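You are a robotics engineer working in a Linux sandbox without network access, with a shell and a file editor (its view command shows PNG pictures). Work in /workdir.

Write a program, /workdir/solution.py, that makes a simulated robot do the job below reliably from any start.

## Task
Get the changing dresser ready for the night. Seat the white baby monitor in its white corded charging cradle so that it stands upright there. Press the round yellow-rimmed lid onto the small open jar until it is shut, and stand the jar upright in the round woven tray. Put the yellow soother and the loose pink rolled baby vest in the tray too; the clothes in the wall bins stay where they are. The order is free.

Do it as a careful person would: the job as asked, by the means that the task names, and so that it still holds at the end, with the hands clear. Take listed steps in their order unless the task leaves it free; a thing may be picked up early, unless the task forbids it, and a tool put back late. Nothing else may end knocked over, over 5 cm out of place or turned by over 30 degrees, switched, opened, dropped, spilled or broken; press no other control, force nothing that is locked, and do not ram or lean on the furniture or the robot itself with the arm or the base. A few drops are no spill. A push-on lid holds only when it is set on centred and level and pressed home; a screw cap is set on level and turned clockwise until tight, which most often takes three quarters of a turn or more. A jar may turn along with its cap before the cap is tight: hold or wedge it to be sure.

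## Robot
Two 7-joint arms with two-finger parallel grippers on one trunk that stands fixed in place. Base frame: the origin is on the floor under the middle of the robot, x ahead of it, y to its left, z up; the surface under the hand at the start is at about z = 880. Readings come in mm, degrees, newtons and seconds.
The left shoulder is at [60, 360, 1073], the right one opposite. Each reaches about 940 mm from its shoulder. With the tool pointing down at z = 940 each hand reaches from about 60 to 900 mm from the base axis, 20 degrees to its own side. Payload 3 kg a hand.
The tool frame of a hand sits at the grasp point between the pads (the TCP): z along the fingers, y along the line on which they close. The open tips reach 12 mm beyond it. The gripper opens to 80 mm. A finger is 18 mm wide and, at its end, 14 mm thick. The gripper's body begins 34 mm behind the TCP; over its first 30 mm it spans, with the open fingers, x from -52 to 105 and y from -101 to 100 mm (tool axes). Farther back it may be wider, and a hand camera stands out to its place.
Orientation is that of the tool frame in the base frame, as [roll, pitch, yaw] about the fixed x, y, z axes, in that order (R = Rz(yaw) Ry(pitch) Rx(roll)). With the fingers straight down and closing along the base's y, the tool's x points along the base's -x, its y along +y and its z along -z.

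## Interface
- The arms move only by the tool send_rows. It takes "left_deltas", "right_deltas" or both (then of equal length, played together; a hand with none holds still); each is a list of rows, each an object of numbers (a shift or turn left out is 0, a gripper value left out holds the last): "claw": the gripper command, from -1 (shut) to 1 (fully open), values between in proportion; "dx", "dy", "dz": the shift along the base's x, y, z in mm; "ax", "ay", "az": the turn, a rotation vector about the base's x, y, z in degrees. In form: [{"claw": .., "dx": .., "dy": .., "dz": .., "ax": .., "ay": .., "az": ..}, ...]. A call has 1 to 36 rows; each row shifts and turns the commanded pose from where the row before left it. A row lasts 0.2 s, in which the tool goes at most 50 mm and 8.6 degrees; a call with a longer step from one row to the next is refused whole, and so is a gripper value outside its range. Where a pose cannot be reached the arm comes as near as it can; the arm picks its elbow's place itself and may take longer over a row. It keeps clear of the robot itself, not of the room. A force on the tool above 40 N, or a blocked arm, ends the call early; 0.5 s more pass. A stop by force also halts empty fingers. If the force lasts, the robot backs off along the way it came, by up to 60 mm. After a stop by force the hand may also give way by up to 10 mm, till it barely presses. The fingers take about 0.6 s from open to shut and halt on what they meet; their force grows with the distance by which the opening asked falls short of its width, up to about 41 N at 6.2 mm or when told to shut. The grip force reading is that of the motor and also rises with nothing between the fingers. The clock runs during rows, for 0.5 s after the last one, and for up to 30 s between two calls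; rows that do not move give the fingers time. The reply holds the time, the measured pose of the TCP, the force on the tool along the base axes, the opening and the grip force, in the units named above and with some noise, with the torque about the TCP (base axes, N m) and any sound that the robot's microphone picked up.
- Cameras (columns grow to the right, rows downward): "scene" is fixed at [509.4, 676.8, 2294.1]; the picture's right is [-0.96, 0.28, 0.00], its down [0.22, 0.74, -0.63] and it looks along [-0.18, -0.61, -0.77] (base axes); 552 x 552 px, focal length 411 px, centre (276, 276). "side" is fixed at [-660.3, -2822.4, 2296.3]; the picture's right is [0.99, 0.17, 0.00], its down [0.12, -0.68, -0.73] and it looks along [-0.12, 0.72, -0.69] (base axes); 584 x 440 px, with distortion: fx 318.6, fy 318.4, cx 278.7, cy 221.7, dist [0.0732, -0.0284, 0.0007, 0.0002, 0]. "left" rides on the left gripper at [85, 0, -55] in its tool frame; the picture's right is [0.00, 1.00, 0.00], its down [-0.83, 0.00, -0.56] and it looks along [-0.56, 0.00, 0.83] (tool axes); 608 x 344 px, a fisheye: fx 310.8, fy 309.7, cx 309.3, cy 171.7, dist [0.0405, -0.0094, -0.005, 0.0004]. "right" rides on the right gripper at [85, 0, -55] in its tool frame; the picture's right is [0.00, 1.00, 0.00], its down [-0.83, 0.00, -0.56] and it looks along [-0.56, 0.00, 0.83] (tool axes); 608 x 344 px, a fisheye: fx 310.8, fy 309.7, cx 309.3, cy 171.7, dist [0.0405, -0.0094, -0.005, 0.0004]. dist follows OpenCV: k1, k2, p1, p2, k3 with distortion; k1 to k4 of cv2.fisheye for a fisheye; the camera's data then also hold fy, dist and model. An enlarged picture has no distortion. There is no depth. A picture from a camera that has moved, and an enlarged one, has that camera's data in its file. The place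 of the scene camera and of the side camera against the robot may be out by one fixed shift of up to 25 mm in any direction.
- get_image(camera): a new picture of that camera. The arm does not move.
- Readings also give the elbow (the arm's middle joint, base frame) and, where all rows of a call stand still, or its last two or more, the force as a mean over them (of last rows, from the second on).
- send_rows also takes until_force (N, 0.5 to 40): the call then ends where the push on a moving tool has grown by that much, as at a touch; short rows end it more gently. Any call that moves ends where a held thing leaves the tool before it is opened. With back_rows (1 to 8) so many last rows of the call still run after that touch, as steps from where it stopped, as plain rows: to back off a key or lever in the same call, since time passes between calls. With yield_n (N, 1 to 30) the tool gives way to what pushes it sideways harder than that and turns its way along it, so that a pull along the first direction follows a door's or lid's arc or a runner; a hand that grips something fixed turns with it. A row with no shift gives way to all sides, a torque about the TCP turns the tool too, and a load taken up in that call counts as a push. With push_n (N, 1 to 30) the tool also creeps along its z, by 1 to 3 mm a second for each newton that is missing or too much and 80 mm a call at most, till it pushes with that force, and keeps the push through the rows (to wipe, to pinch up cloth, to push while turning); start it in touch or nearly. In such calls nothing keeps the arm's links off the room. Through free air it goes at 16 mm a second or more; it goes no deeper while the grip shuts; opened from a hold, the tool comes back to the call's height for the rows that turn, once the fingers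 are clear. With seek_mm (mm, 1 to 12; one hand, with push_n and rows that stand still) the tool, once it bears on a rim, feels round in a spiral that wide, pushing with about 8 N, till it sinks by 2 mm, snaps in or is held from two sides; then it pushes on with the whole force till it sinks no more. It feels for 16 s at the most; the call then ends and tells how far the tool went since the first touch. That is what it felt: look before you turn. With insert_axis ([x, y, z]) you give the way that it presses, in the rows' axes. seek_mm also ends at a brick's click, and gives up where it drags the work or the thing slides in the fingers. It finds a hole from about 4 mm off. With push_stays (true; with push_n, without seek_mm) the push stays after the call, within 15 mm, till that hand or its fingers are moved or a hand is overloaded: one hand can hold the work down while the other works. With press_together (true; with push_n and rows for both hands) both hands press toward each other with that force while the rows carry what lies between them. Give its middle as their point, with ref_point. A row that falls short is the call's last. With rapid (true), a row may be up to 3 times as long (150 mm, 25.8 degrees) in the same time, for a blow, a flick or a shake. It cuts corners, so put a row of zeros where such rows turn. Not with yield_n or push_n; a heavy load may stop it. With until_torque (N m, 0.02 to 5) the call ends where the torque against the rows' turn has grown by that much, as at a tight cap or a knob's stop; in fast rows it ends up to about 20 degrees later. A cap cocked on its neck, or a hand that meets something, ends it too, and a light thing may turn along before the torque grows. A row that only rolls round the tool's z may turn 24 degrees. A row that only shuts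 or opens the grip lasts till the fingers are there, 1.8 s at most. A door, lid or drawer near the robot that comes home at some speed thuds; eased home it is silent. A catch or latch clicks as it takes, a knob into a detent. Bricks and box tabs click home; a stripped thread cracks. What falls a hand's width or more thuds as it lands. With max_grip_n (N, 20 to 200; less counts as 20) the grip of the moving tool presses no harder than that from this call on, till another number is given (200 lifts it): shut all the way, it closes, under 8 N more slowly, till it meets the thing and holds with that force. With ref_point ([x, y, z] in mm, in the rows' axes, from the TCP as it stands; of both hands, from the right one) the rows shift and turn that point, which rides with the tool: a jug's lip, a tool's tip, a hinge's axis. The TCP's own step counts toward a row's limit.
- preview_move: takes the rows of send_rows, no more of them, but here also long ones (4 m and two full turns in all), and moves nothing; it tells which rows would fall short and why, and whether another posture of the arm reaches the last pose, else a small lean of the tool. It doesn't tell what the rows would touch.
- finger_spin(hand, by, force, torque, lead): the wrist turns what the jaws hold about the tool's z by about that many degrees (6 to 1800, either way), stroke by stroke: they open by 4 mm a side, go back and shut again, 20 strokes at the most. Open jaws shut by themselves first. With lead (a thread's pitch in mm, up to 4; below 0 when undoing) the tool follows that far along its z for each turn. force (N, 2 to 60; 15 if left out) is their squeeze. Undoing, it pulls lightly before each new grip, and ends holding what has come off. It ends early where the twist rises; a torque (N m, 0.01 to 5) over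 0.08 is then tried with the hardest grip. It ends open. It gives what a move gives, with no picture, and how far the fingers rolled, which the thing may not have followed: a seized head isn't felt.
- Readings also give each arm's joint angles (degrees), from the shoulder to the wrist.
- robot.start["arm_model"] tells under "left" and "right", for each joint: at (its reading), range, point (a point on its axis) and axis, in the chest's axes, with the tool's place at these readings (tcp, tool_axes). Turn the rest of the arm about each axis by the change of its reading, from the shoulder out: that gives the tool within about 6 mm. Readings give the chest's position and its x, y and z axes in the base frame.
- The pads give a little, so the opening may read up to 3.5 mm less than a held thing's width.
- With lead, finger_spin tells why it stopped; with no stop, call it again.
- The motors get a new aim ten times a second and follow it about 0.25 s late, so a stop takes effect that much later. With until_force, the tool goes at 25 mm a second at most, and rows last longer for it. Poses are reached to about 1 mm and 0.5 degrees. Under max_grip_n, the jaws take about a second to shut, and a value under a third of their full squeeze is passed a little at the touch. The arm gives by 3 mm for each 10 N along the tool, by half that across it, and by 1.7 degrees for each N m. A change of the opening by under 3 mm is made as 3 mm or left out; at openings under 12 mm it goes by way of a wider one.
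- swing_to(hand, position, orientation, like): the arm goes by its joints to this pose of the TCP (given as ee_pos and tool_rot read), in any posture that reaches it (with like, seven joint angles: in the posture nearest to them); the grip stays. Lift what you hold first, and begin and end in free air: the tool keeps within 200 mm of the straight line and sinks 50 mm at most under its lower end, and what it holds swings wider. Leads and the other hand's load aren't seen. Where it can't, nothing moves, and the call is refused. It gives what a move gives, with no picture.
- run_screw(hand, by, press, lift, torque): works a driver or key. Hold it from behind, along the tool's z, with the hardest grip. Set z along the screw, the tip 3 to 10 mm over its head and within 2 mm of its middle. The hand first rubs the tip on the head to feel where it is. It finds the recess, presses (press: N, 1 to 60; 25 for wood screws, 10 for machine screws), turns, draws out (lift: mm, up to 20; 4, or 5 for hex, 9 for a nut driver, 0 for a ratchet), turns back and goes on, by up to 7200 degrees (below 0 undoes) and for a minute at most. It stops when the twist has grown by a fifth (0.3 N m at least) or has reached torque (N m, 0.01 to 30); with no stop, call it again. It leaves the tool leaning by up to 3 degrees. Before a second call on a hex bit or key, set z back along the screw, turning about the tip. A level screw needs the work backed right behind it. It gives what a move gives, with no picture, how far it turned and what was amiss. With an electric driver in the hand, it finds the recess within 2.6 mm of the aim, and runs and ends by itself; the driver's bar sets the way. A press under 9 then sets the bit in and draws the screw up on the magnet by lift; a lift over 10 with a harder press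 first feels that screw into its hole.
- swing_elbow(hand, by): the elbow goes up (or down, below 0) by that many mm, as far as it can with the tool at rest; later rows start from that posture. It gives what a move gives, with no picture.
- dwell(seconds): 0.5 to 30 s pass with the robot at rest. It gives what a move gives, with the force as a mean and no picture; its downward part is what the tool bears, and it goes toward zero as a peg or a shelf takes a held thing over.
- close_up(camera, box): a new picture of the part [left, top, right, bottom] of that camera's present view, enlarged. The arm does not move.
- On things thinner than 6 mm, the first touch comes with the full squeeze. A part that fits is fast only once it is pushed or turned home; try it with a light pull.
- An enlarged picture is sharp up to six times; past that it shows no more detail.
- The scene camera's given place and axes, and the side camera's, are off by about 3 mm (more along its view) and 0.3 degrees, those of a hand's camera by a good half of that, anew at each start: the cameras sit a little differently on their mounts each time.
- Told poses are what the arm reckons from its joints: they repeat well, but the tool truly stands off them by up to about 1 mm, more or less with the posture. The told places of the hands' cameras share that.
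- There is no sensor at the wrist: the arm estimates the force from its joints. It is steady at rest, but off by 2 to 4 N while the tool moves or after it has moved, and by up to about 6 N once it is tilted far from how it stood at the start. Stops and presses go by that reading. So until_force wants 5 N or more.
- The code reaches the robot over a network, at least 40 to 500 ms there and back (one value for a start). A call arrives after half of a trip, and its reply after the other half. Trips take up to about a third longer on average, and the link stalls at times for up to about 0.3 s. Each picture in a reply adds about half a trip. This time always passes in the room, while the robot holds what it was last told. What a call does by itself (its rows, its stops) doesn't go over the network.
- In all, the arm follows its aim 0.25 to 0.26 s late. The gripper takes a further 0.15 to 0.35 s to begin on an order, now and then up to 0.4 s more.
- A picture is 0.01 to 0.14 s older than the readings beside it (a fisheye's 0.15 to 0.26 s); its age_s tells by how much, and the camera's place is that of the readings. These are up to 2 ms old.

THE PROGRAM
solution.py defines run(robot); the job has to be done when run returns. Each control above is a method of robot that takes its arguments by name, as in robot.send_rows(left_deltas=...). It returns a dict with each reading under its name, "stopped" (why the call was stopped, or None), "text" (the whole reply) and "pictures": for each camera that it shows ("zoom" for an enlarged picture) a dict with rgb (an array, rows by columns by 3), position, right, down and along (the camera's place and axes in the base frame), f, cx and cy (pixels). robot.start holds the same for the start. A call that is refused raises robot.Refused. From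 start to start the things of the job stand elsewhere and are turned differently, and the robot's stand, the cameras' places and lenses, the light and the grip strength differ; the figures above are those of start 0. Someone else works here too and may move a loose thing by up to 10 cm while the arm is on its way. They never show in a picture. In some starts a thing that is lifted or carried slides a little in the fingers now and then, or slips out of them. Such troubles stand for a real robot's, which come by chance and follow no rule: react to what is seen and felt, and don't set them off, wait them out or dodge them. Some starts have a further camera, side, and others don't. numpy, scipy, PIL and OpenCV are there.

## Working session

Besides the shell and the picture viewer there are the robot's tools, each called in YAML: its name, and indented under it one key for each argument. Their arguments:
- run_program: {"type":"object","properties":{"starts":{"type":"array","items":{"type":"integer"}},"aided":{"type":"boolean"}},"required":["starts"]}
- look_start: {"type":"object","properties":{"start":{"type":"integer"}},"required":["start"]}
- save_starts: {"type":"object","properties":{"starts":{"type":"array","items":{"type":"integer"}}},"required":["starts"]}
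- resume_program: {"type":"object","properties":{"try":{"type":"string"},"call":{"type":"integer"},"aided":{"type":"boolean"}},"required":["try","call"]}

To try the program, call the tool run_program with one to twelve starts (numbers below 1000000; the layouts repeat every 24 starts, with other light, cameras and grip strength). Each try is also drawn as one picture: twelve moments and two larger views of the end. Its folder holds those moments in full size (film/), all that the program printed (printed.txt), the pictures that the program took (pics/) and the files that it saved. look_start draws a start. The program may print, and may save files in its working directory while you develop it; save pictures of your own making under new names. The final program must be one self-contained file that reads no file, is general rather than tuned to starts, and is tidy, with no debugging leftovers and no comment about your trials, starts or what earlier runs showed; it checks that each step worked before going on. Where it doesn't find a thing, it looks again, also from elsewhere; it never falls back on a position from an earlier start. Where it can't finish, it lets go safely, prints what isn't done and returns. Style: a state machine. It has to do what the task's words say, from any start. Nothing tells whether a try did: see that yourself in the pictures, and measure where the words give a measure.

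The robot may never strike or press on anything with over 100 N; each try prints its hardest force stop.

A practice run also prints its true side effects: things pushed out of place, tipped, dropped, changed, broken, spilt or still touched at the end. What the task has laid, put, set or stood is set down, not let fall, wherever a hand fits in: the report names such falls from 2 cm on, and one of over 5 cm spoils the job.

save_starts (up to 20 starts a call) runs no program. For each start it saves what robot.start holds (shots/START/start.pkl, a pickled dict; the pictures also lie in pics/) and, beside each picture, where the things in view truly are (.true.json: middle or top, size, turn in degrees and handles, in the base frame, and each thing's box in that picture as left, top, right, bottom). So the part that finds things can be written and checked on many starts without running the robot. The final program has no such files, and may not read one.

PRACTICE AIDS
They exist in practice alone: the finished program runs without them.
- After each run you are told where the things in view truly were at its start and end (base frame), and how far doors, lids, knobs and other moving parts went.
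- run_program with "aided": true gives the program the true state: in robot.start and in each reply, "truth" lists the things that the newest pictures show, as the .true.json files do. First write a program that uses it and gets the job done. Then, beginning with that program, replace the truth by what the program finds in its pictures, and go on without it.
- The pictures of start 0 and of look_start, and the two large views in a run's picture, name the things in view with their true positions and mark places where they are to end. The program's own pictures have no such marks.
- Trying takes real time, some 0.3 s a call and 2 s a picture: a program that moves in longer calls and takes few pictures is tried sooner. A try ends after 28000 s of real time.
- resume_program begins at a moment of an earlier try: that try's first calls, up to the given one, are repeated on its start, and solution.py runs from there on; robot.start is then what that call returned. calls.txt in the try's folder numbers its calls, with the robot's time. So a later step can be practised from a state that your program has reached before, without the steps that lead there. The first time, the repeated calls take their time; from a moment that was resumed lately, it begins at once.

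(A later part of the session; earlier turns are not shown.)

run_program:
  starts: [60,61,62,63,64,65,66,67,68,69,70]
  aided: true

```text
start 60: the program ran to its end; ended at 154 s after 81 calls; force stops 0; side effects: none; picture: runs/012_start60/film.png
truly, at the start (base frame, mm): baby monitor middle [566.0, 27.0, 951.0], turned -75.0 degrees; monitor cradle seat top [717.0, 171.0, 908.0], turned -89.0 degrees; shaver charger middle [-1593.0, -2399.0, 875.0], turned 91.0 degrees; clay mask jar middle [568.0, 173.0, 905.0], turned -109.0 degrees; seagrass tray middle [674.0, -316.0, 904.0], turned -160.0 degrees; soother middle [393.0, -69.0, 895.0], turned 100.0 degrees; rolled baby vest middle [348.0, -227.0, 902.0], turned 64.0 degrees; lid middle [374.0, 106.0, 885.0], turned 1.0 degrees; week rack thursday bin middle [768.0, -319.0, 1194.0], turned to -0.0 degrees (shut 0.0, open 48.0); week rack wednesday bin middle [766.0, -187.0, 1194.0], turned to -0.0 degrees (shut 0.0, open 48.0); rolled baby vest middle [786.0, -291.0, 1178.0], turned -89.0 degrees; rolled baby leggings middle [785.0, -214.0, 1178.0], turned -89.0 degrees; rolled baby leggings middle [786.0, -346.0, 1178.0], turned -89.0 degrees; rolled baby vest middle [784.0, -159.0, 1178.0], turned -89.0 degrees; week rack monday bin middle [763.0, 77.0, 1194.0], turned to -0.0 degrees (shut 0.0, open 48.0); rolled baby leggings middle [781.0, 50.0, 1178.0], turned -89.0 degrees
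truly, at the end (base frame, mm): baby monitor middle [542.0, -84.0, 913.0], turned 108.0 degrees; monitor cradle seat top [717.0, 171.0, 908.0], turned -89.0 degrees; shaver charger middle [-1593.0, -2399.0, 875.0], turned 91.0 degrees; clay mask jar middle [568.0, 173.0, 905.0], turned -109.0 degrees; seagrass tray middle [674.0, -316.0, 904.0], turned -160.0 degrees; soother middle [393.0, -69.0, 895.0], turned 100.0 degrees; rolled baby vest middle [348.0, -227.0, 902.0], turned 64.0 degrees; rolled used nappy middle [407.0, -653.0, 905.0], turned 31.0 degrees; rolled used nappy middle [497.0, -652.0, 905.0], turned 1.0 degrees
truly, parts that move: week rack thursday bin turns from 0 (shut) to 48 (open) degrees: -0 at the start, -0 to -0 on the way, -0 at the end; week rack wednesday bin turns from 0 (shut) to 48 (open) degrees: -0 at the start, -0 to -0 on the way, -0 at the end; week rack monday bin turns from 0 (shut) to 48 (open) degrees: -0 at the start, -0 to -0 on the way, -0 at the end; week rack tuesday bin turns from 0 (shut) to 48 (open) degrees: -0 at the start, -0 to -0 on the way, -0 at the end; changing dresser nappy drawer slides from 0 (shut) to 340 (open) mm: 0 at the start, 0 to 0 on the way, 0 at the end
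dropped monitor
APPROACH: the fingers met something on the way to the monitor
Not done: the monitor isn't seated in its cradle
tries {'monitor': 3, 'surveys': 3} pics 23 cpu 8

start 61: the program ran to its end; ended at 62 s after 36 calls; force stops 0; side effects: none; picture: runs/012_start61/film.png
truly, at the start (base frame, mm): baby monitor middle [487.0, 46.0, 951.0], turned -46.0 degrees; monitor cradle seat top [672.0, 171.0, 908.0], turned -91.0 degrees; shaver charger middle [-1734.0, -2310.0, 875.0], turned 89.0 degrees; clay mask jar middle [322.0, 220.0, 905.0], turned 13.0 degrees; seagrass tray middle [605.0, -252.0, 904.0], turned 75.0 degrees; soother middle [363.0, -26.0, 895.0], turned 119.0 degrees; rolled baby vest middle [283.0, -288.0, 902.0], turned -166.0 degrees; week rack monday bin middle [714.0, 76.0, 1194.0], turned to -0.0 degrees (shut 0.0, open 48.0); rolled baby leggings middle [732.0, 48.0, 1178.0], turned -91.0 degrees; week rack wednesday bin middle [708.0, -188.0, 1194.0], turned to -0.0 degrees (shut 0.0, open 48.0); week rack thursday bin middle [704.0, -320.0, 1194.0], turned to -0.0 degrees (shut 0.0, open 48.0); rolled baby vest middle [730.0, -29.0, 1178.0], turned -91.0 degrees; rolled baby leggings middle [725.0, -216.0, 1178.0], turned -91.0 degrees; week rack tuesday bin middle [711.0, -56.0, 1194.0], turned to -0.0 degrees (shut 0.0, open 48.0); lid middle [327.0, 120.0, 885.0], turned -1.0 degrees; rolled baby vest middle [723.0, -293.0, 1178.0], turned -91.0 degrees
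truly, at the end (base frame, mm): baby monitor middle [570.0, 37.0, 897.0], turned -135.0 degrees; monitor cradle seat top [672.0, 171.0, 908.0], turned -91.0 degrees; shaver charger middle [-1734.0, -2310.0, 875.0], turned 89.0 degrees; clay mask jar middle [322.0, 220.0, 905.0], turned 13.0 degrees; seagrass tray middle [605.0, -252.0, 904.0], turned 75.0 degrees; soother middle [363.0, -26.0, 895.0], turned 119.0 degrees; rolled baby vest middle [283.0, -288.0, 902.0], turned -166.0 degrees; rolled used nappy middle [331.0, -641.0, 905.0], turned 29.0 degrees; rolled used nappy middle [421.0, -643.0, 905.0], turned -1.0 degrees
truly, parts that move: week rack monday bin turns from 0 (shut) to 48 (open) degrees: -0 at the start, -0 to -0 on the way, -0 at the end; week rack wednesday bin turns from 0 (shut) to 48 (open) degrees: -0 at the start, -0 to -0 on the way, -0 at the end; week rack thursday bin turns from 0 (shut) to 48 (open) degrees: -0 at the start, -0 to -0 on the way, -0 at the end; week rack tuesday bin turns from 0 (shut) to 48 (open) degrees: -0 at the start, -0 to -0 on the way, -0 at the end; changing dresser nappy drawer slides from 0 (shut) to 340 (open) mm: 0 at the start, 0 to 0 on the way, 0 at the end
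dropped monitor
Not done: the monitor isn't seated in its cradle
tries {'surveys': 3} pics 10 cpu 4

start 62: the program ran to its end; ended at 75 s after 38 calls; force stops 0; side effects: none; picture: runs/012_start62/film.png
truly, at the start (base frame, mm): baby monitor middle [502.0, 213.0, 951.0], turned 29.0 degrees; monitor cradle seat top [656.0, 247.0, 908.0], turned -83.0 degrees; clay mask jar middle [452.0, 307.0, 905.0], turned 16.0 degrees; seagrass tray middle [588.0, -323.0, 904.0], turned 102.0 degrees; soother middle [526.0, 53.0, 895.0], turned -148.0 degrees; rolled baby vest middle [321.0, -199.0, 902.0], turned -58.0 degrees; lid middle [322.0, 148.0, 885.0], turned 7.0 degrees; week rack thursday bin middle [756.0, -235.0, 1194.0], turned to -0.0 degrees (shut 0.0, open 48.0); week rack wednesday bin middle [742.0, -104.0, 1194.0], turned to -0.0 degrees (shut 0.0, open 48.0); week rack monday bin middle [712.0, 158.0, 1194.0], turned to -0.0 degrees (shut 0.0, open 48.0); rolled baby leggings middle [763.0, -129.0, 1178.0], turned -83.0 degrees; rolled baby vest middle [756.0, -74.0, 1178.0], turned -83.0 degrees; rolled baby leggings middle [733.0, 133.0, 1178.0], turned -83.0 degrees; monitor cradle middle [656.0, 247.0, 910.0], turned -83.0 degrees; week rack friday bin middle [771.0, -366.0, 1194.0], turned to -0.0 degrees (shut 0.0, open 48.0); rolled baby leggings middle [748.0, 2.0, 1178.0], turned -83.0 degrees
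truly, at the end (base frame, mm): baby monitor middle [513.0, -115.0, 897.0], turned 34.0 degrees; monitor cradle seat top [656.0, 247.0, 908.0], turned -83.0 degrees; clay mask jar middle [452.0, 307.0, 905.0], turned 16.0 degrees; seagrass tray middle [588.0, -323.0, 904.0], turned 102.0 degrees; soother middle [526.0, 53.0, 895.0], turned -148.0 degrees; rolled baby vest middle [321.0, -199.0, 902.0], turned -58.0 degrees; rolled used nappy middle [431.0, -604.0, 905.0], turned 37.0 degrees; rolled used nappy middle [521.0, -594.0, 905.0], turned 7.0 degrees
truly, parts that move: week rack thursday bin turns from 0 (shut) to 48 (open) degrees: -0 at the start, -0 to -0 on the way, -0 at the end; week rack wednesday bin turns from 0 (shut) to 48 (open) degrees: -0 at the start, -0 to -0 on the way, -0 at the end; week rack monday bin turns from 0 (shut) to 48 (open) degrees: -0 at the start, -0 to -0 on the way, -0 at the end; week rack friday bin turns from 0 (shut) to 48 (open) degrees: -0 at the start, -0 to -0 on the way, -0 at the end; week rack tuesday bin turns from 0 (shut) to 48 (open) degrees: -0 at the start, -0 to -0 on the way, -0 at the end; changing dresser nappy drawer slides from 0 (shut) to 340 (open) mm: 0 at the start, 0 to 0 on the way, 0 at the end
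dropped monitor
Not done: the monitor isn't seated in its cradle
tries {'surveys': 3} pics 10 cpu 4

start 63: the program ran to its end; ended at 119 s after 97 calls; force stops 0; side effects: none; picture: runs/012_start63/film.png
truly, at the start (base frame, mm): baby monitor middle [346.0, 290.0, 951.0], turned 64.0 degrees; monitor cradle seat top [641.0, 208.0, 908.0], turned -87.0 degrees; shaver charger middle [-1566.0, -2451.0, 875.0], turned 93.0 degrees; clay mask jar middle [510.0, 74.0, 905.0], turned 148.0 degrees; seagrass tray middle [569.0, -336.0, 904.0], turned -83.0 degrees; soother middle [394.0, -1.0, 895.0], turned 71.0 degrees; rolled baby vest middle [328.0, -318.0, 902.0], turned 7.0 degrees; week rack monday bin middle [691.0, 117.0, 1194.0], turned to -0.0 degrees (shut 0.0, open 48.0); week rack thursday bin middle [711.0, -279.0, 1194.0], turned to -0.0 degrees (shut 0.0, open 48.0); week rack wednesday bin middle [705.0, -147.0, 1194.0], turned to -0.0 degrees (shut 0.0, open 48.0); week rack tuesday bin middle [698.0, -15.0, 1194.0], turned to -0.0 degrees (shut 0.0, open 48.0); rolled baby vest middle [735.0, -382.0, 1178.0], turned -87.0 degrees; week rack friday bin middle [718.0, -411.0, 1194.0], turned to -0.0 degrees (shut 0.0, open 48.0); lid middle [302.0, 130.0, 885.0], turned 3.0 degrees; monitor cradle middle [641.0, 208.0, 910.0], turned -87.0 degrees; teddy bear middle [674.0, 200.0, 1503.0], turned -87.0 degrees
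truly, at the end (base frame, mm): baby monitor middle [640.0, 208.0, 979.0], turned -87.0 degrees; monitor cradle seat top [641.0, 208.0, 908.0], turned -87.0 degrees; shaver charger middle [-1566.0, -2451.0, 875.0], turned 93.0 degrees; clay mask jar middle [510.0, 74.0, 905.0], turned 148.0 degrees; seagrass tray middle [569.0, -336.0, 904.0], turned -83.0 degrees; soother middle [394.0, -1.0, 895.0], turned 71.0 degrees; rolled baby vest middle [328.0, -318.0, 902.0], turned 7.0 degrees; rolled used nappy middle [364.0, -627.0, 905.0], turned 33.0 degrees; rolled used nappy middle [454.0, -623.0, 905.0], turned 3.0 degrees
truly, parts that move: week rack monday bin turns from 0 (shut) to 48 (open) degrees: -0 at the start, -0 to -0 on the way, -0 at the end; week rack thursday bin turns from 0 (shut) to 48 (open) degrees: -0 at the start, -0 to -0 on the way, -0 at the end; week rack wednesday bin turns from 0 (shut) to 48 (open) degrees: -0 at the start, -0 to -0 on the way, -0 at the end; week rack tuesday bin turns from 0 (shut) to 48 (open) degrees: -0 at the start, -0 to -0 on the way, -0 at the end; week rack friday bin turns from 0 (shut) to 48 (open) degrees: -0 at the start, -0 to -0 on the way, -0 at the end; changing dresser nappy drawer slides from 0 (shut) to 340 (open) mm: 0 at the start, 0 to 0 on the way, 0 at the end
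CARRY: stopped in row 9 (right hand): the arm was blocked; the commanded pose is now the measured one
CARRY: stopped in row 3 (right hand): the arm was blocked; the commanded pose is now the measured one
tries {'monitor': 2, 'setbacks': 2} pics 34 cpu 8

start 64: the program ran to its end; ended at 152 s after 100 calls; force stops 1, the hardest at 60 N; side effects: none; picture: runs/012_start64/film.png
truly, at the start (base frame, mm): baby monitor middle [485.0, 50.0, 951.0], turned -146.0 degrees; monitor cradle seat top [738.0, 240.0, 908.0], turned -84.0 degrees; shaver charger middle [-1346.0, -2517.0, 875.0], turned 96.0 degrees; clay mask jar middle [703.0, 75.0, 905.0], turned -55.0 degrees; seagrass tray middle [755.0, -165.0, 904.0], turned 97.0 degrees; soother middle [594.0, 75.0, 895.0], turned -163.0 degrees; rolled baby vest middle [465.0, -302.0, 902.0], turned 74.0 degrees; week rack monday bin middle [792.0, 150.0, 1194.0], turned to -0.0 degrees (shut 0.0, open 48.0); rolled baby leggings middle [813.0, 125.0, 1178.0], turned -84.0 degrees; week rack thursday bin middle [831.0, -244.0, 1194.0], turned to -0.0 degrees (shut 0.0, open 48.0); rolled baby vest middle [820.0, 48.0, 1178.0], turned -84.0 degrees; week rack tuesday bin middle [805.0, 19.0, 1194.0], turned to -0.0 degrees (shut 0.0, open 48.0); week rack friday bin middle [843.0, -375.0, 1194.0], turned to -0.0 degrees (shut 0.0, open 48.0); rolled baby leggings middle [851.0, -269.0, 1178.0], turned -84.0 degrees; rolled baby vest middle [846.0, -215.0, 1178.0], turned -84.0 degrees; rolled baby vest middle [859.0, -346.0, 1178.0], turned -84.0 degrees
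truly, at the end (base frame, mm): baby monitor middle [489.0, 46.0, 951.0], turned -148.0 degrees; monitor cradle seat top [738.0, 240.0, 908.0], turned -84.0 degrees; shaver charger middle [-1346.0, -2517.0, 875.0], turned 96.0 degrees; clay mask jar middle [542.0, 184.0, 905.0], turned -115.0 degrees; seagrass tray middle [755.0, -165.0, 904.0], turned 97.0 degrees; soother middle [594.0, 75.0, 895.0], turned -163.0 degrees; rolled baby vest middle [465.0, -302.0, 902.0], turned 74.0 degrees; rolled used nappy middle [500.0, -608.0, 905.0], turned 36.0 degrees
truly, parts that move: week rack monday bin turns from 0 (shut) to 48 (open) degrees: -0 at the start, -0 to -0 on the way, -0 at the end; week rack thursday bin turns from 0 (shut) to 48 (open) degrees: -0 at the start, -0 to -0 on the way, -0 at the end; week rack tuesday bin turns from 0 (shut) to 48 (open) degrees: -0 at the start, -0 to -0 on the way, -0 at the end; week rack friday bin turns from 0 (shut) to 48 (open) degrees: -0 at the start, -0 to -0 on the way, -0 at the end; changing dresser nappy drawer slides from 0 (shut) to 340 (open) mm: 0 at the start, 0 to 0 on the way, 0 at the end; week rack wednesday bin turns from 0 (shut) to 48 (open) degrees: -0 at the start, -0 to -0 on the way, -0 at the end
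CARRY: stopped in row 17 (left hand): the force on the tool passed its limit at 60 N (the readings are from after the stop); the commanded pose is now the measured one
tries {'lid': 2} pics 36 cpu 11

start 65: the program ran to its end; ended at 118 s after 87 calls; force stops 0; side effects: none; picture: runs/012_start65/film.png
truly, at the start (base frame, mm): baby monitor middle [689.0, 19.0, 951.0], turned 138.0 degrees; monitor cradle seat top [880.0, 197.0, 908.0], turned -95.0 degrees; clay mask jar middle [862.0, 315.0, 905.0], turned -32.0 degrees; seagrass tray middle [801.0, -343.0, 904.0], turned 151.0 degrees; soother middle [504.0, -40.0, 895.0], turned 98.0 degrees; rolled baby vest middle [526.0, -226.0, 902.0], turned 85.0 degrees; lid middle [533.0, 169.0, 885.0], turned -5.0 degrees; week rack friday bin middle [866.0, -426.0, 1194.0], turned to -0.0 degrees (shut 0.0, open 48.0); week rack thursday bin middle [879.0, -295.0, 1194.0], turned to -0.0 degrees (shut 0.0, open 48.0); week rack monday bin middle [916.0, 99.0, 1194.0], turned to -0.0 degrees (shut 0.0, open 48.0); rolled baby leggings middle [894.0, -324.0, 1178.0], turned -95.0 degrees; rolled baby leggings middle [882.0, -456.0, 1178.0], turned -95.0 degrees; rolled baby vest middle [899.0, -269.0, 1178.0], turned -95.0 degrees; stacking rings middle [855.0, -413.0, 1447.0], turned -95.0 degrees; rolled baby leggings middle [931.0, 70.0, 1178.0], turned -95.0 degrees; week rack saturday bin middle [854.0, -558.0, 1194.0], turned to -0.0 degrees (shut 0.0, open 48.0)
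truly, at the end (base frame, mm): baby monitor middle [689.0, 19.0, 951.0], turned 138.0 degrees; monitor cradle seat top [880.0, 197.0, 908.0], turned -95.0 degrees; clay mask jar middle [683.0, 234.0, 905.0], turned -12.0 degrees; seagrass tray middle [801.0, -343.0, 904.0], turned 151.0 degrees; soother middle [504.0, -40.0, 895.0], turned 98.0 degrees; rolled baby vest middle [526.0, -226.0, 902.0], turned 85.0 degrees; rolled used nappy middle [484.0, -589.0, 905.0], turned 25.0 degrees
truly, parts that move: week rack friday bin turns from 0 (shut) to 48 (open) degrees: -0 at the start, -0 to -0 on the way, -0 at the end; week rack thursday bin turns from 0 (shut) to 48 (open) degrees: -0 at the start, -0 to -0 on the way, -0 at the end; week rack monday bin turns from 0 (shut) to 48 (open) degrees: -0 at the start, -0 to -0 on the way, -0 at the end; week rack saturday bin turns from 0 (shut) to 48 (open) degrees: -0 at the start, -0 to -0 on the way, -0 at the end; week rack tuesday bin turns from 0 (shut) to 48 (open) degrees: -0 at the start, -0 to -0 on the way, -0 at the end; changing dresser nappy drawer slides from 0 (shut) to 340 (open) mm: 0 at the start, 0 to 0 on the way, 0 at the end
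CARRY: stopped in row 22 (left hand): the arm was blocked; the commanded pose is now the measured one
tries {'lid': 2} pics 30 cpu 7

start 66: the program ran to its end; ended at 153 s after 91 calls; force stops 0; side effects: none; picture: runs/012_start66/film.png
truly, at the start (base frame, mm): baby monitor middle [457.0, 197.0, 951.0], turned -33.0 degrees; monitor cradle seat top [685.0, 276.0, 908.0], turned -84.0 degrees; shaver charger middle [-1393.0, -2484.0, 875.0], turned 96.0 degrees; clay mask jar middle [418.0, 291.0, 905.0], turned 16.0 degrees; seagrass tray middle [710.0, -223.0, 904.0], turned 55.0 degrees; soother middle [394.0, 53.0, 895.0], turned 173.0 degrees; rolled baby vest middle [420.0, -247.0, 902.0], turned -35.0 degrees; week rack thursday bin middle [778.0, -207.0, 1194.0], turned to -0.0 degrees (shut 0.0, open 48.0); week rack wednesday bin middle [765.0, -76.0, 1194.0], turned to -0.0 degrees (shut 0.0, open 48.0); rolled baby vest middle [794.0, -178.0, 1178.0], turned -84.0 degrees; lid middle [350.0, 182.0, 885.0], turned 6.0 degrees; rolled baby leggings middle [786.0, -101.0, 1178.0], turned -84.0 degrees; rolled baby leggings middle [799.0, -232.0, 1178.0], turned -84.0 degrees; rolled baby vest middle [781.0, -46.0, 1178.0], turned -84.0 degrees; week rack friday bin middle [792.0, -338.0, 1194.0], turned to -0.0 degrees (shut 0.0, open 48.0); rolled baby vest middle [807.0, -309.0, 1178.0], turned -84.0 degrees
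truly, at the end (base frame, mm): baby monitor middle [460.0, 190.0, 951.0], turned -22.0 degrees; monitor cradle seat top [685.0, 276.0, 908.0], turned -84.0 degrees; shaver charger middle [-1393.0, -2484.0, 875.0], turned 96.0 degrees; clay mask jar middle [629.0, -221.0, 911.0], turned 148.0 degrees; seagrass tray middle [710.0, -223.0, 904.0], turned 55.0 degrees; soother middle [394.0, 53.0, 895.0], turned 173.0 degrees; rolled baby vest middle [420.0, -247.0, 902.0], turned -35.0 degrees; rolled used nappy middle [448.0, -572.0, 905.0], turned 36.0 degrees; rolled used nappy middle [538.0, -563.0, 905.0], turned 6.0 degrees
truly, parts that move: week rack thursday bin turns from 0 (shut) to 48 (open) degrees: -0 at the start, -0 to -0 on the way, -0 at the end; week rack wednesday bin turns from 0 (shut) to 48 (open) degrees: -0 at the start, -0 to -0 on the way, -0 at the end; week rack friday bin turns from 0 (shut) to 48 (open) degrees: -0 at the start, -0 to -0 on the way, -0 at the end; week rack monday bin turns from 0 (shut) to 48 (open) degrees: -0 at the start, -0 to -0 on the way, -0 at the end; week rack tuesday bin turns from 0 (shut) to 48 (open) degrees: -0 at the start, -0 to -0 on the way, -0 at the end; changing dresser nappy drawer slides from 0 (shut) to 340 (open) mm: 0 at the start, 0 to 0 on the way, 0 at the end; week rack saturday bin turns from 0 (shut) to 48 (open) degrees: -0 at the start, -0 to -0 on the way, -0 at the end
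dropped shut jar
tries {'shut jar': 2} pics 29 cpu 8

start 67: the program ran to its end; ended at 17 s after 13 calls; force stops 0; side effects: none; picture: runs/012_start67/film.png
truly, at the start (base frame, mm): baby monitor middle [362.0, 75.0, 951.0], turned -3.0 degrees; monitor cradle seat top [739.0, 204.0, 908.0], turned -91.0 degrees; shaver charger middle [-1645.0, -2298.0, 875.0], turned 89.0 degrees; clay mask jar middle [534.0, 6.0, 905.0], turned -51.0 degrees; seagrass tray middle [707.0, -319.0, 904.0], turned -104.0 degrees; soother middle [360.0, -36.0, 895.0], turned -20.0 degrees; rolled baby vest middle [393.0, -350.0, 902.0], turned 78.0 degrees; week rack thursday bin middle [776.0, -286.0, 1194.0], turned to -0.0 degrees (shut 0.0, open 48.0); lid middle [395.0, 150.0, 885.0], turned -1.0 degrees; rolled baby vest middle [794.0, -259.0, 1178.0], turned -91.0 degrees; rolled baby leggings middle [793.0, -314.0, 1178.0], turned -91.0 degrees; week rack wednesday bin middle [778.0, -154.0, 1194.0], turned to -0.0 degrees (shut 0.0, open 48.0); rolled baby leggings middle [795.0, -182.0, 1178.0], turned -91.0 degrees; week rack friday bin middle [773.0, -418.0, 1194.0], turned to -0.0 degrees (shut 0.0, open 48.0); rolled baby vest middle [792.0, -391.0, 1178.0], turned -91.0 degrees; rolled baby vest middle [796.0, -127.0, 1178.0], turned -91.0 degrees
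truly, at the end (base frame, mm): baby monitor middle [362.0, 75.0, 951.0], turned -3.0 degrees; monitor cradle seat top [739.0, 204.0, 908.0], turned -91.0 degrees; shaver charger middle [-1645.0, -2298.0, 875.0], turned 89.0 degrees; clay mask jar middle [534.0, 6.0, 905.0], turned -51.0 degrees; seagrass tray middle [707.0, -319.0, 904.0], turned -104.0 degrees; soother middle [360.0, -36.0, 895.0], turned -20.0 degrees; rolled baby vest middle [393.0, -350.0, 902.0], turned 78.0 degrees; rolled used nappy middle [406.0, -610.0, 905.0], turned 29.0 degrees; rolled used nappy middle [496.0, -612.0, 905.0], turned -1.0 degrees
truly, parts that move: week rack thursday bin turns from 0 (shut) to 48 (open) degrees: -0 at the start, -0 to -0 on the way, -0 at the end; week rack wednesday bin turns from 0 (shut) to 48 (open) degrees: -0 at the start, -0 to -0 on the way, -0 at the end; week rack friday bin turns from 0 (shut) to 48 (open) degrees: -0 at the start, -0 to -0 on the way, -0 at the end; week rack monday bin turns from 0 (shut) to 48 (open) degrees: -0 at the start, -0 to -0 on the way, -0 at the end; week rack tuesday bin turns from 0 (shut) to 48 (open) degrees: -0 at the start, -0 to -0 on the way, -0 at the end
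Not done: the lid isn't on the jar
Not done: the shut jar isn't standing in the tray
tries {'surveys': 3} pics 5 cpu 8

start 68: the program ran to its end; ended at 115 s after 73 calls; force stops 0; side effects: none; picture: runs/012_start68/film.png
truly, at the start (base frame, mm): baby monitor middle [543.0, 224.0, 951.0], turned -118.0 degrees; monitor cradle seat top [664.0, 216.0, 908.0], turned -88.0 degrees; shaver charger middle [-1589.0, -2405.0, 875.0], turned 92.0 degrees; clay mask jar middle [313.0, 310.0, 905.0], turned 66.0 degrees; seagrass tray middle [622.0, -163.0, 904.0], turned 5.0 degrees; soother middle [499.0, 46.0, 895.0], turned -162.0 degrees; rolled baby vest middle [405.0, -249.0, 902.0], turned -135.0 degrees; week rack wednesday bin middle [721.0, -140.0, 1194.0], turned to -0.0 degrees (shut 0.0, open 48.0); rolled baby leggings middle [741.0, -167.0, 1178.0], turned -88.0 degrees; week rack thursday bin middle [726.0, -272.0, 1194.0], turned to -0.0 degrees (shut 0.0, open 48.0); rolled baby vest middle [739.0, -112.0, 1178.0], turned -88.0 degrees; rolled baby leggings middle [745.0, -299.0, 1178.0], turned -88.0 degrees; rolled baby leggings middle [736.0, -35.0, 1178.0], turned -88.0 degrees; week rack tuesday bin middle [717.0, -8.0, 1194.0], turned to -0.0 degrees (shut 0.0, open 48.0); week rack monday bin middle [712.0, 124.0, 1194.0], turned to -0.0 degrees (shut 0.0, open 48.0); rolled baby vest middle [734.0, 20.0, 1178.0], turned -88.0 degrees
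truly, at the end (base frame, mm): baby monitor middle [543.0, 224.0, 951.0], turned -118.0 degrees; monitor cradle seat top [664.0, 216.0, 908.0], turned -88.0 degrees; shaver charger middle [-1589.0, -2405.0, 875.0], turned 92.0 degrees; clay mask jar middle [313.0, 310.0, 905.0], turned 66.0 degrees; seagrass tray middle [624.0, -162.0, 904.0], turned 5.0 degrees; soother middle [620.0, -162.0, 901.0], turned 129.0 degrees; rolled baby vest middle [405.0, -249.0, 902.0], turned -135.0 degrees; rolled used nappy middle [373.0, -615.0, 905.0], turned 32.0 degrees; rolled used nappy middle [463.0, -612.0, 905.0], turned 2.0 degrees
truly, parts that move: week rack wednesday bin turns from 0 (shut) to 48 (open) degrees: -0 at the start, -0 to -0 on the way, -0 at the end; week rack thursday bin turns from 0 (shut) to 48 (open) degrees: -0 at the start, -0 to -0 on the way, -0 at the end; week rack tuesday bin turns from 0 (shut) to 48 (open) degrees: -0 at the start, -0 to -0 on the way, -0 at the end; week rack monday bin turns from 0 (shut) to 48 (open) degrees: -0 at the start, -0 to -0 on the way, -0 at the end; changing dresser nappy drawer slides from 0 (shut) to 340 (open) mm: 0 at the start, 0 to 0 on the way, 0 at the end; week rack friday bin turns from 0 (shut) to 48 (open) degrees: -0 at the start, -0 to -0 on the way, -0 at the end
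CARRY: stopped in row 16 (right hand): the arm was blocked (hand on something outside); the commanded pose is now the measured one
tries {'soother': 2} pics 24 cpu 12

start 69: the program ran to its end; ended at 95 s after 131 calls; force stops 0; side effects: soother was dropped, not set down; soother was let fall 14 cm into its place; picture: runs/012_start69/film.png
truly, at the start (base frame, mm): baby monitor middle [465.0, 229.0, 951.0], turned -149.0 degrees; monitor cradle seat top [659.0, 210.0, 908.0], turned -87.0 degrees; shaver charger middle [-1562.0, -2437.0, 875.0], turned 93.0 degrees; clay mask jar middle [564.0, 9.0, 905.0], turned 143.0 degrees; seagrass tray middle [627.0, -270.0, 904.0], turned 20.0 degrees; soother middle [269.0, -40.0, 895.0], turned 92.0 degrees; rolled baby vest middle [356.0, -328.0, 902.0], turned -18.0 degrees; week rack monday bin middle [708.0, 118.0, 1194.0], turned to -0.0 degrees (shut 0.0, open 48.0); week rack tuesday bin middle [715.0, -14.0, 1194.0], turned to -0.0 degrees (shut 0.0, open 48.0); week rack wednesday bin middle [721.0, -146.0, 1194.0], turned to -0.0 degrees (shut 0.0, open 48.0); lid middle [319.0, 134.0, 885.0], turned 3.0 degrees; week rack thursday bin middle [727.0, -278.0, 1194.0], turned to -0.0 degrees (shut 0.0, open 48.0); rolled baby leggings middle [734.0, -40.0, 1178.0], turned -87.0 degrees; monitor cradle middle [659.0, 210.0, 910.0], turned -87.0 degrees; week rack friday bin middle [733.0, -409.0, 1194.0], turned to -0.0 degrees (shut 0.0, open 48.0); tissue box middle [710.0, -198.0, 1464.0], turned -87.0 degrees
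truly, at the end (base frame, mm): baby monitor middle [465.0, 229.0, 951.0], turned -149.0 degrees; monitor cradle seat top [659.0, 210.0, 908.0], turned -87.0 degrees; shaver charger middle [-1562.0, -2437.0, 875.0], turned 93.0 degrees; clay mask jar middle [564.0, 9.0, 905.0], turned 143.0 degrees; seagrass tray middle [627.0, -270.0, 904.0], turned 20.0 degrees; soother middle [356.0, -10.0, 895.0], turned -52.0 degrees; rolled baby vest middle [356.0, -328.0, 902.0], turned -18.0 degrees; week rack tuesday bin middle [715.0, -14.0, 1194.0], turned to -0.0 degrees (shut 0.0, open 48.0); week rack monday bin middle [708.0, 118.0, 1194.0], turned to -0.0 degrees (shut 0.0, open 48.0); rolled baby leggings middle [734.0, -40.0, 1178.0], turned -87.0 degrees; lid middle [319.0, 134.0, 885.0], turned 3.0 degrees; week rack wednesday bin middle [721.0, -146.0, 1194.0], turned to -0.0 degrees (shut 0.0, open 48.0); body lotion pump bottle middle [701.0, 2.0, 1468.0], turned -87.0 degrees; week rack thursday bin middle [727.0, -278.0, 1194.0], turned to -0.0 degrees (shut 0.0, open 48.0); monitor cradle middle [659.0, 210.0, 910.0], turned -87.0 degrees; tissue box middle [710.0, -198.0, 1464.0], turned -87.0 degrees
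truly, parts that move: week rack monday bin turns from 0 (shut) to 48 (open) degrees: -0 at the start, -0 to -0 on the way, -0 at the end; week rack tuesday bin turns from 0 (shut) to 48 (open) degrees: -0 at the start, -0 to -0 on the way, -0 at the end; week rack wednesday bin turns from 0 (shut) to 48 (open) degrees: -0 at the start, -0 to -0 on the way, -0 at the end; week rack thursday bin turns from 0 (shut) to 48 (open) degrees: -0 at the start, -0 to -0 on the way, -0 at the end; week rack friday bin turns from 0 (shut) to 48 (open) degrees: -0 at the start, -0 to -0 on the way, -0 at the end; changing dresser nappy drawer slides from 0 (shut) to 340 (open) mm: 0 at the start, 0 to 0 on the way, 0 at the end
CARRY: row 1 steps farther than a row can; nothing moved
SURVEY: row 1 steps farther than a row can; nothing moved
SURVEY: row 1 steps farther than a row can; nothing moved
SURVEY: row 1 steps farther than a row can; nothing moved
SURVEY: row 1 steps farther than a row can; nothing moved
SURVEY: row 1 steps farther than a row can; nothing moved
SURVEY: row 1 steps farther than a row can; nothing moved
SURVEY: row 1 steps farther than a row can; nothing moved
SURVEY: row 1 steps farther than a row can; nothing moved
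SURVEY: row 1 steps farther than a row can; nothing moved
SURVEY: row 1 steps farther than a row can; nothing moved
SURVEY: row 1 steps farther than a row can; nothing moved
SURVEY: row 1 steps farther than a row can; nothing moved
SURVEY: row 1 steps farther than a row can; nothing moved
SURVEY: row 1 steps farther than a row can; nothing moved
SURVEY: row 1 steps farther than a row can; nothing moved
SURVEY: row 1 steps farther than a row can; nothing moved
SURVEY: row 1 steps farther than a row can; nothing moved
SURVEY: row 1 steps farther than a row can; nothing moved
SURVEY: row 1 steps farther than a row can; nothing moved
SURVEY: row 1 steps farther than a row can; nothing moved
SURVEY: row 1 steps farther than a row can; nothing moved
SURVEY: row 1 steps farther than a row can; nothing moved
SURVEY: row 1 steps farther than a row can; nothing moved
SURVEY: row 1 steps farther than a row can; nothing moved
SURVEY: row 1 steps farther than a row can; nothing moved
SURVEY: row 1 steps farther than a row can; nothing moved
SURVEY: row 1 steps farther than a row can; nothing moved
SURVEY: row 1 steps farther than a row can; nothing moved
SURVEY: row 1 steps farther than a row can; nothing moved
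SURVEY: row 1 steps farther than a row can; nothing moved
SURVEY: row 1 steps farther than a row can; nothing moved
SURVEY: row 1 steps farther than a row can; nothing moved
SURVEY: row 1 steps farther than a row can; nothing moved
SURVEY: row 1 steps farther than a row can; nothing moved
FINISH: row 1 steps farther than a row can; nothing moved
Not done: the soother isn't in the tray
tries {'put backs': 34, 'setbacks': 35} pics 7 cpu 6

start 70: the program ran to its end; ended at 94 s after 66 calls; force stops 0; side effects: none; picture: runs/012_start70/film.png
truly, at the start (base frame, mm): baby monitor middle [463.0, 199.0, 951.0], turned -80.0 degrees; monitor cradle seat top [674.0, 304.0, 908.0], turned -84.0 degrees; shaver charger middle [-1413.0, -2451.0, 875.0], turned 96.0 degrees; clay mask jar middle [508.0, 369.0, 905.0], turned 117.0 degrees; seagrass tray middle [667.0, -232.0, 904.0], turned -84.0 degrees; soother middle [317.0, 12.0, 895.0], turned -149.0 degrees; rolled baby vest middle [347.0, -238.0, 902.0], turned -109.0 degrees; week rack wednesday bin middle [753.0, -48.0, 1194.0], turned to -0.0 degrees (shut 0.0, open 48.0); rolled baby leggings middle [774.0, -74.0, 1178.0], turned -84.0 degrees; week rack thursday bin middle [766.0, -179.0, 1194.0], turned to -0.0 degrees (shut 0.0, open 48.0); lid middle [338.0, 211.0, 885.0], turned 6.0 degrees; week rack tuesday bin middle [740.0, 83.0, 1194.0], turned to -0.0 degrees (shut 0.0, open 48.0); rolled baby leggings middle [787.0, -205.0, 1178.0], turned -84.0 degrees; rolled baby leggings middle [761.0, 58.0, 1178.0], turned -84.0 degrees; week rack monday bin middle [728.0, 215.0, 1194.0], turned to -0.0 degrees (shut 0.0, open 48.0); rolled baby vest middle [756.0, 112.0, 1178.0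], turned -84.0 degrees
truly, at the end (base frame, mm): baby monitor middle [463.0, 199.0, 951.0], turned -80.0 degrees; monitor cradle seat top [674.0, 304.0, 908.0], turned -84.0 degrees; shaver charger middle [-1413.0, -2451.0, 875.0], turned 96.0 degrees; clay mask jar middle [509.0, -24.0, 905.0], turned 108.0 degrees; seagrass tray middle [667.0, -232.0, 904.0], turned -84.0 degrees; soother middle [317.0, 12.0, 895.0], turned -149.0 degrees; rolled baby vest middle [347.0, -238.0, 902.0], turned -109.0 degrees; rolled used nappy middle [435.0, -543.0, 905.0], turned 36.0 degrees; rolled used nappy middle [524.0, -534.0, 905.0], turned 6.0 degrees
truly, parts that move: week rack wednesday bin turns from 0 (shut) to 48 (open) degrees: -0 at the start, -0 to -0 on the way, -0 at the end; week rack thursday bin turns from 0 (shut) to 48 (open) degrees: -0 at the start, -0 to -0 on the way, -0 at the end; week rack tuesday bin turns from 0 (shut) to 48 (open) degrees: -0 at the start, -0 to -0 on the way, -0 at the end; week rack monday bin turns from 0 (shut) to 48 (open) degrees: -0 at the start, -0 to -0 on the way, -0 at the end; changing dresser nappy drawer slides from 0 (shut) to 340 (open) mm: 0 at the start, 0 to 0 on the way, 0 at the end
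CARRY: stopped in row 19 (left hand): the arm was blocked (hand on something outside); the commanded pose is now the measured one
tries {} pics 22 cpu 6
```

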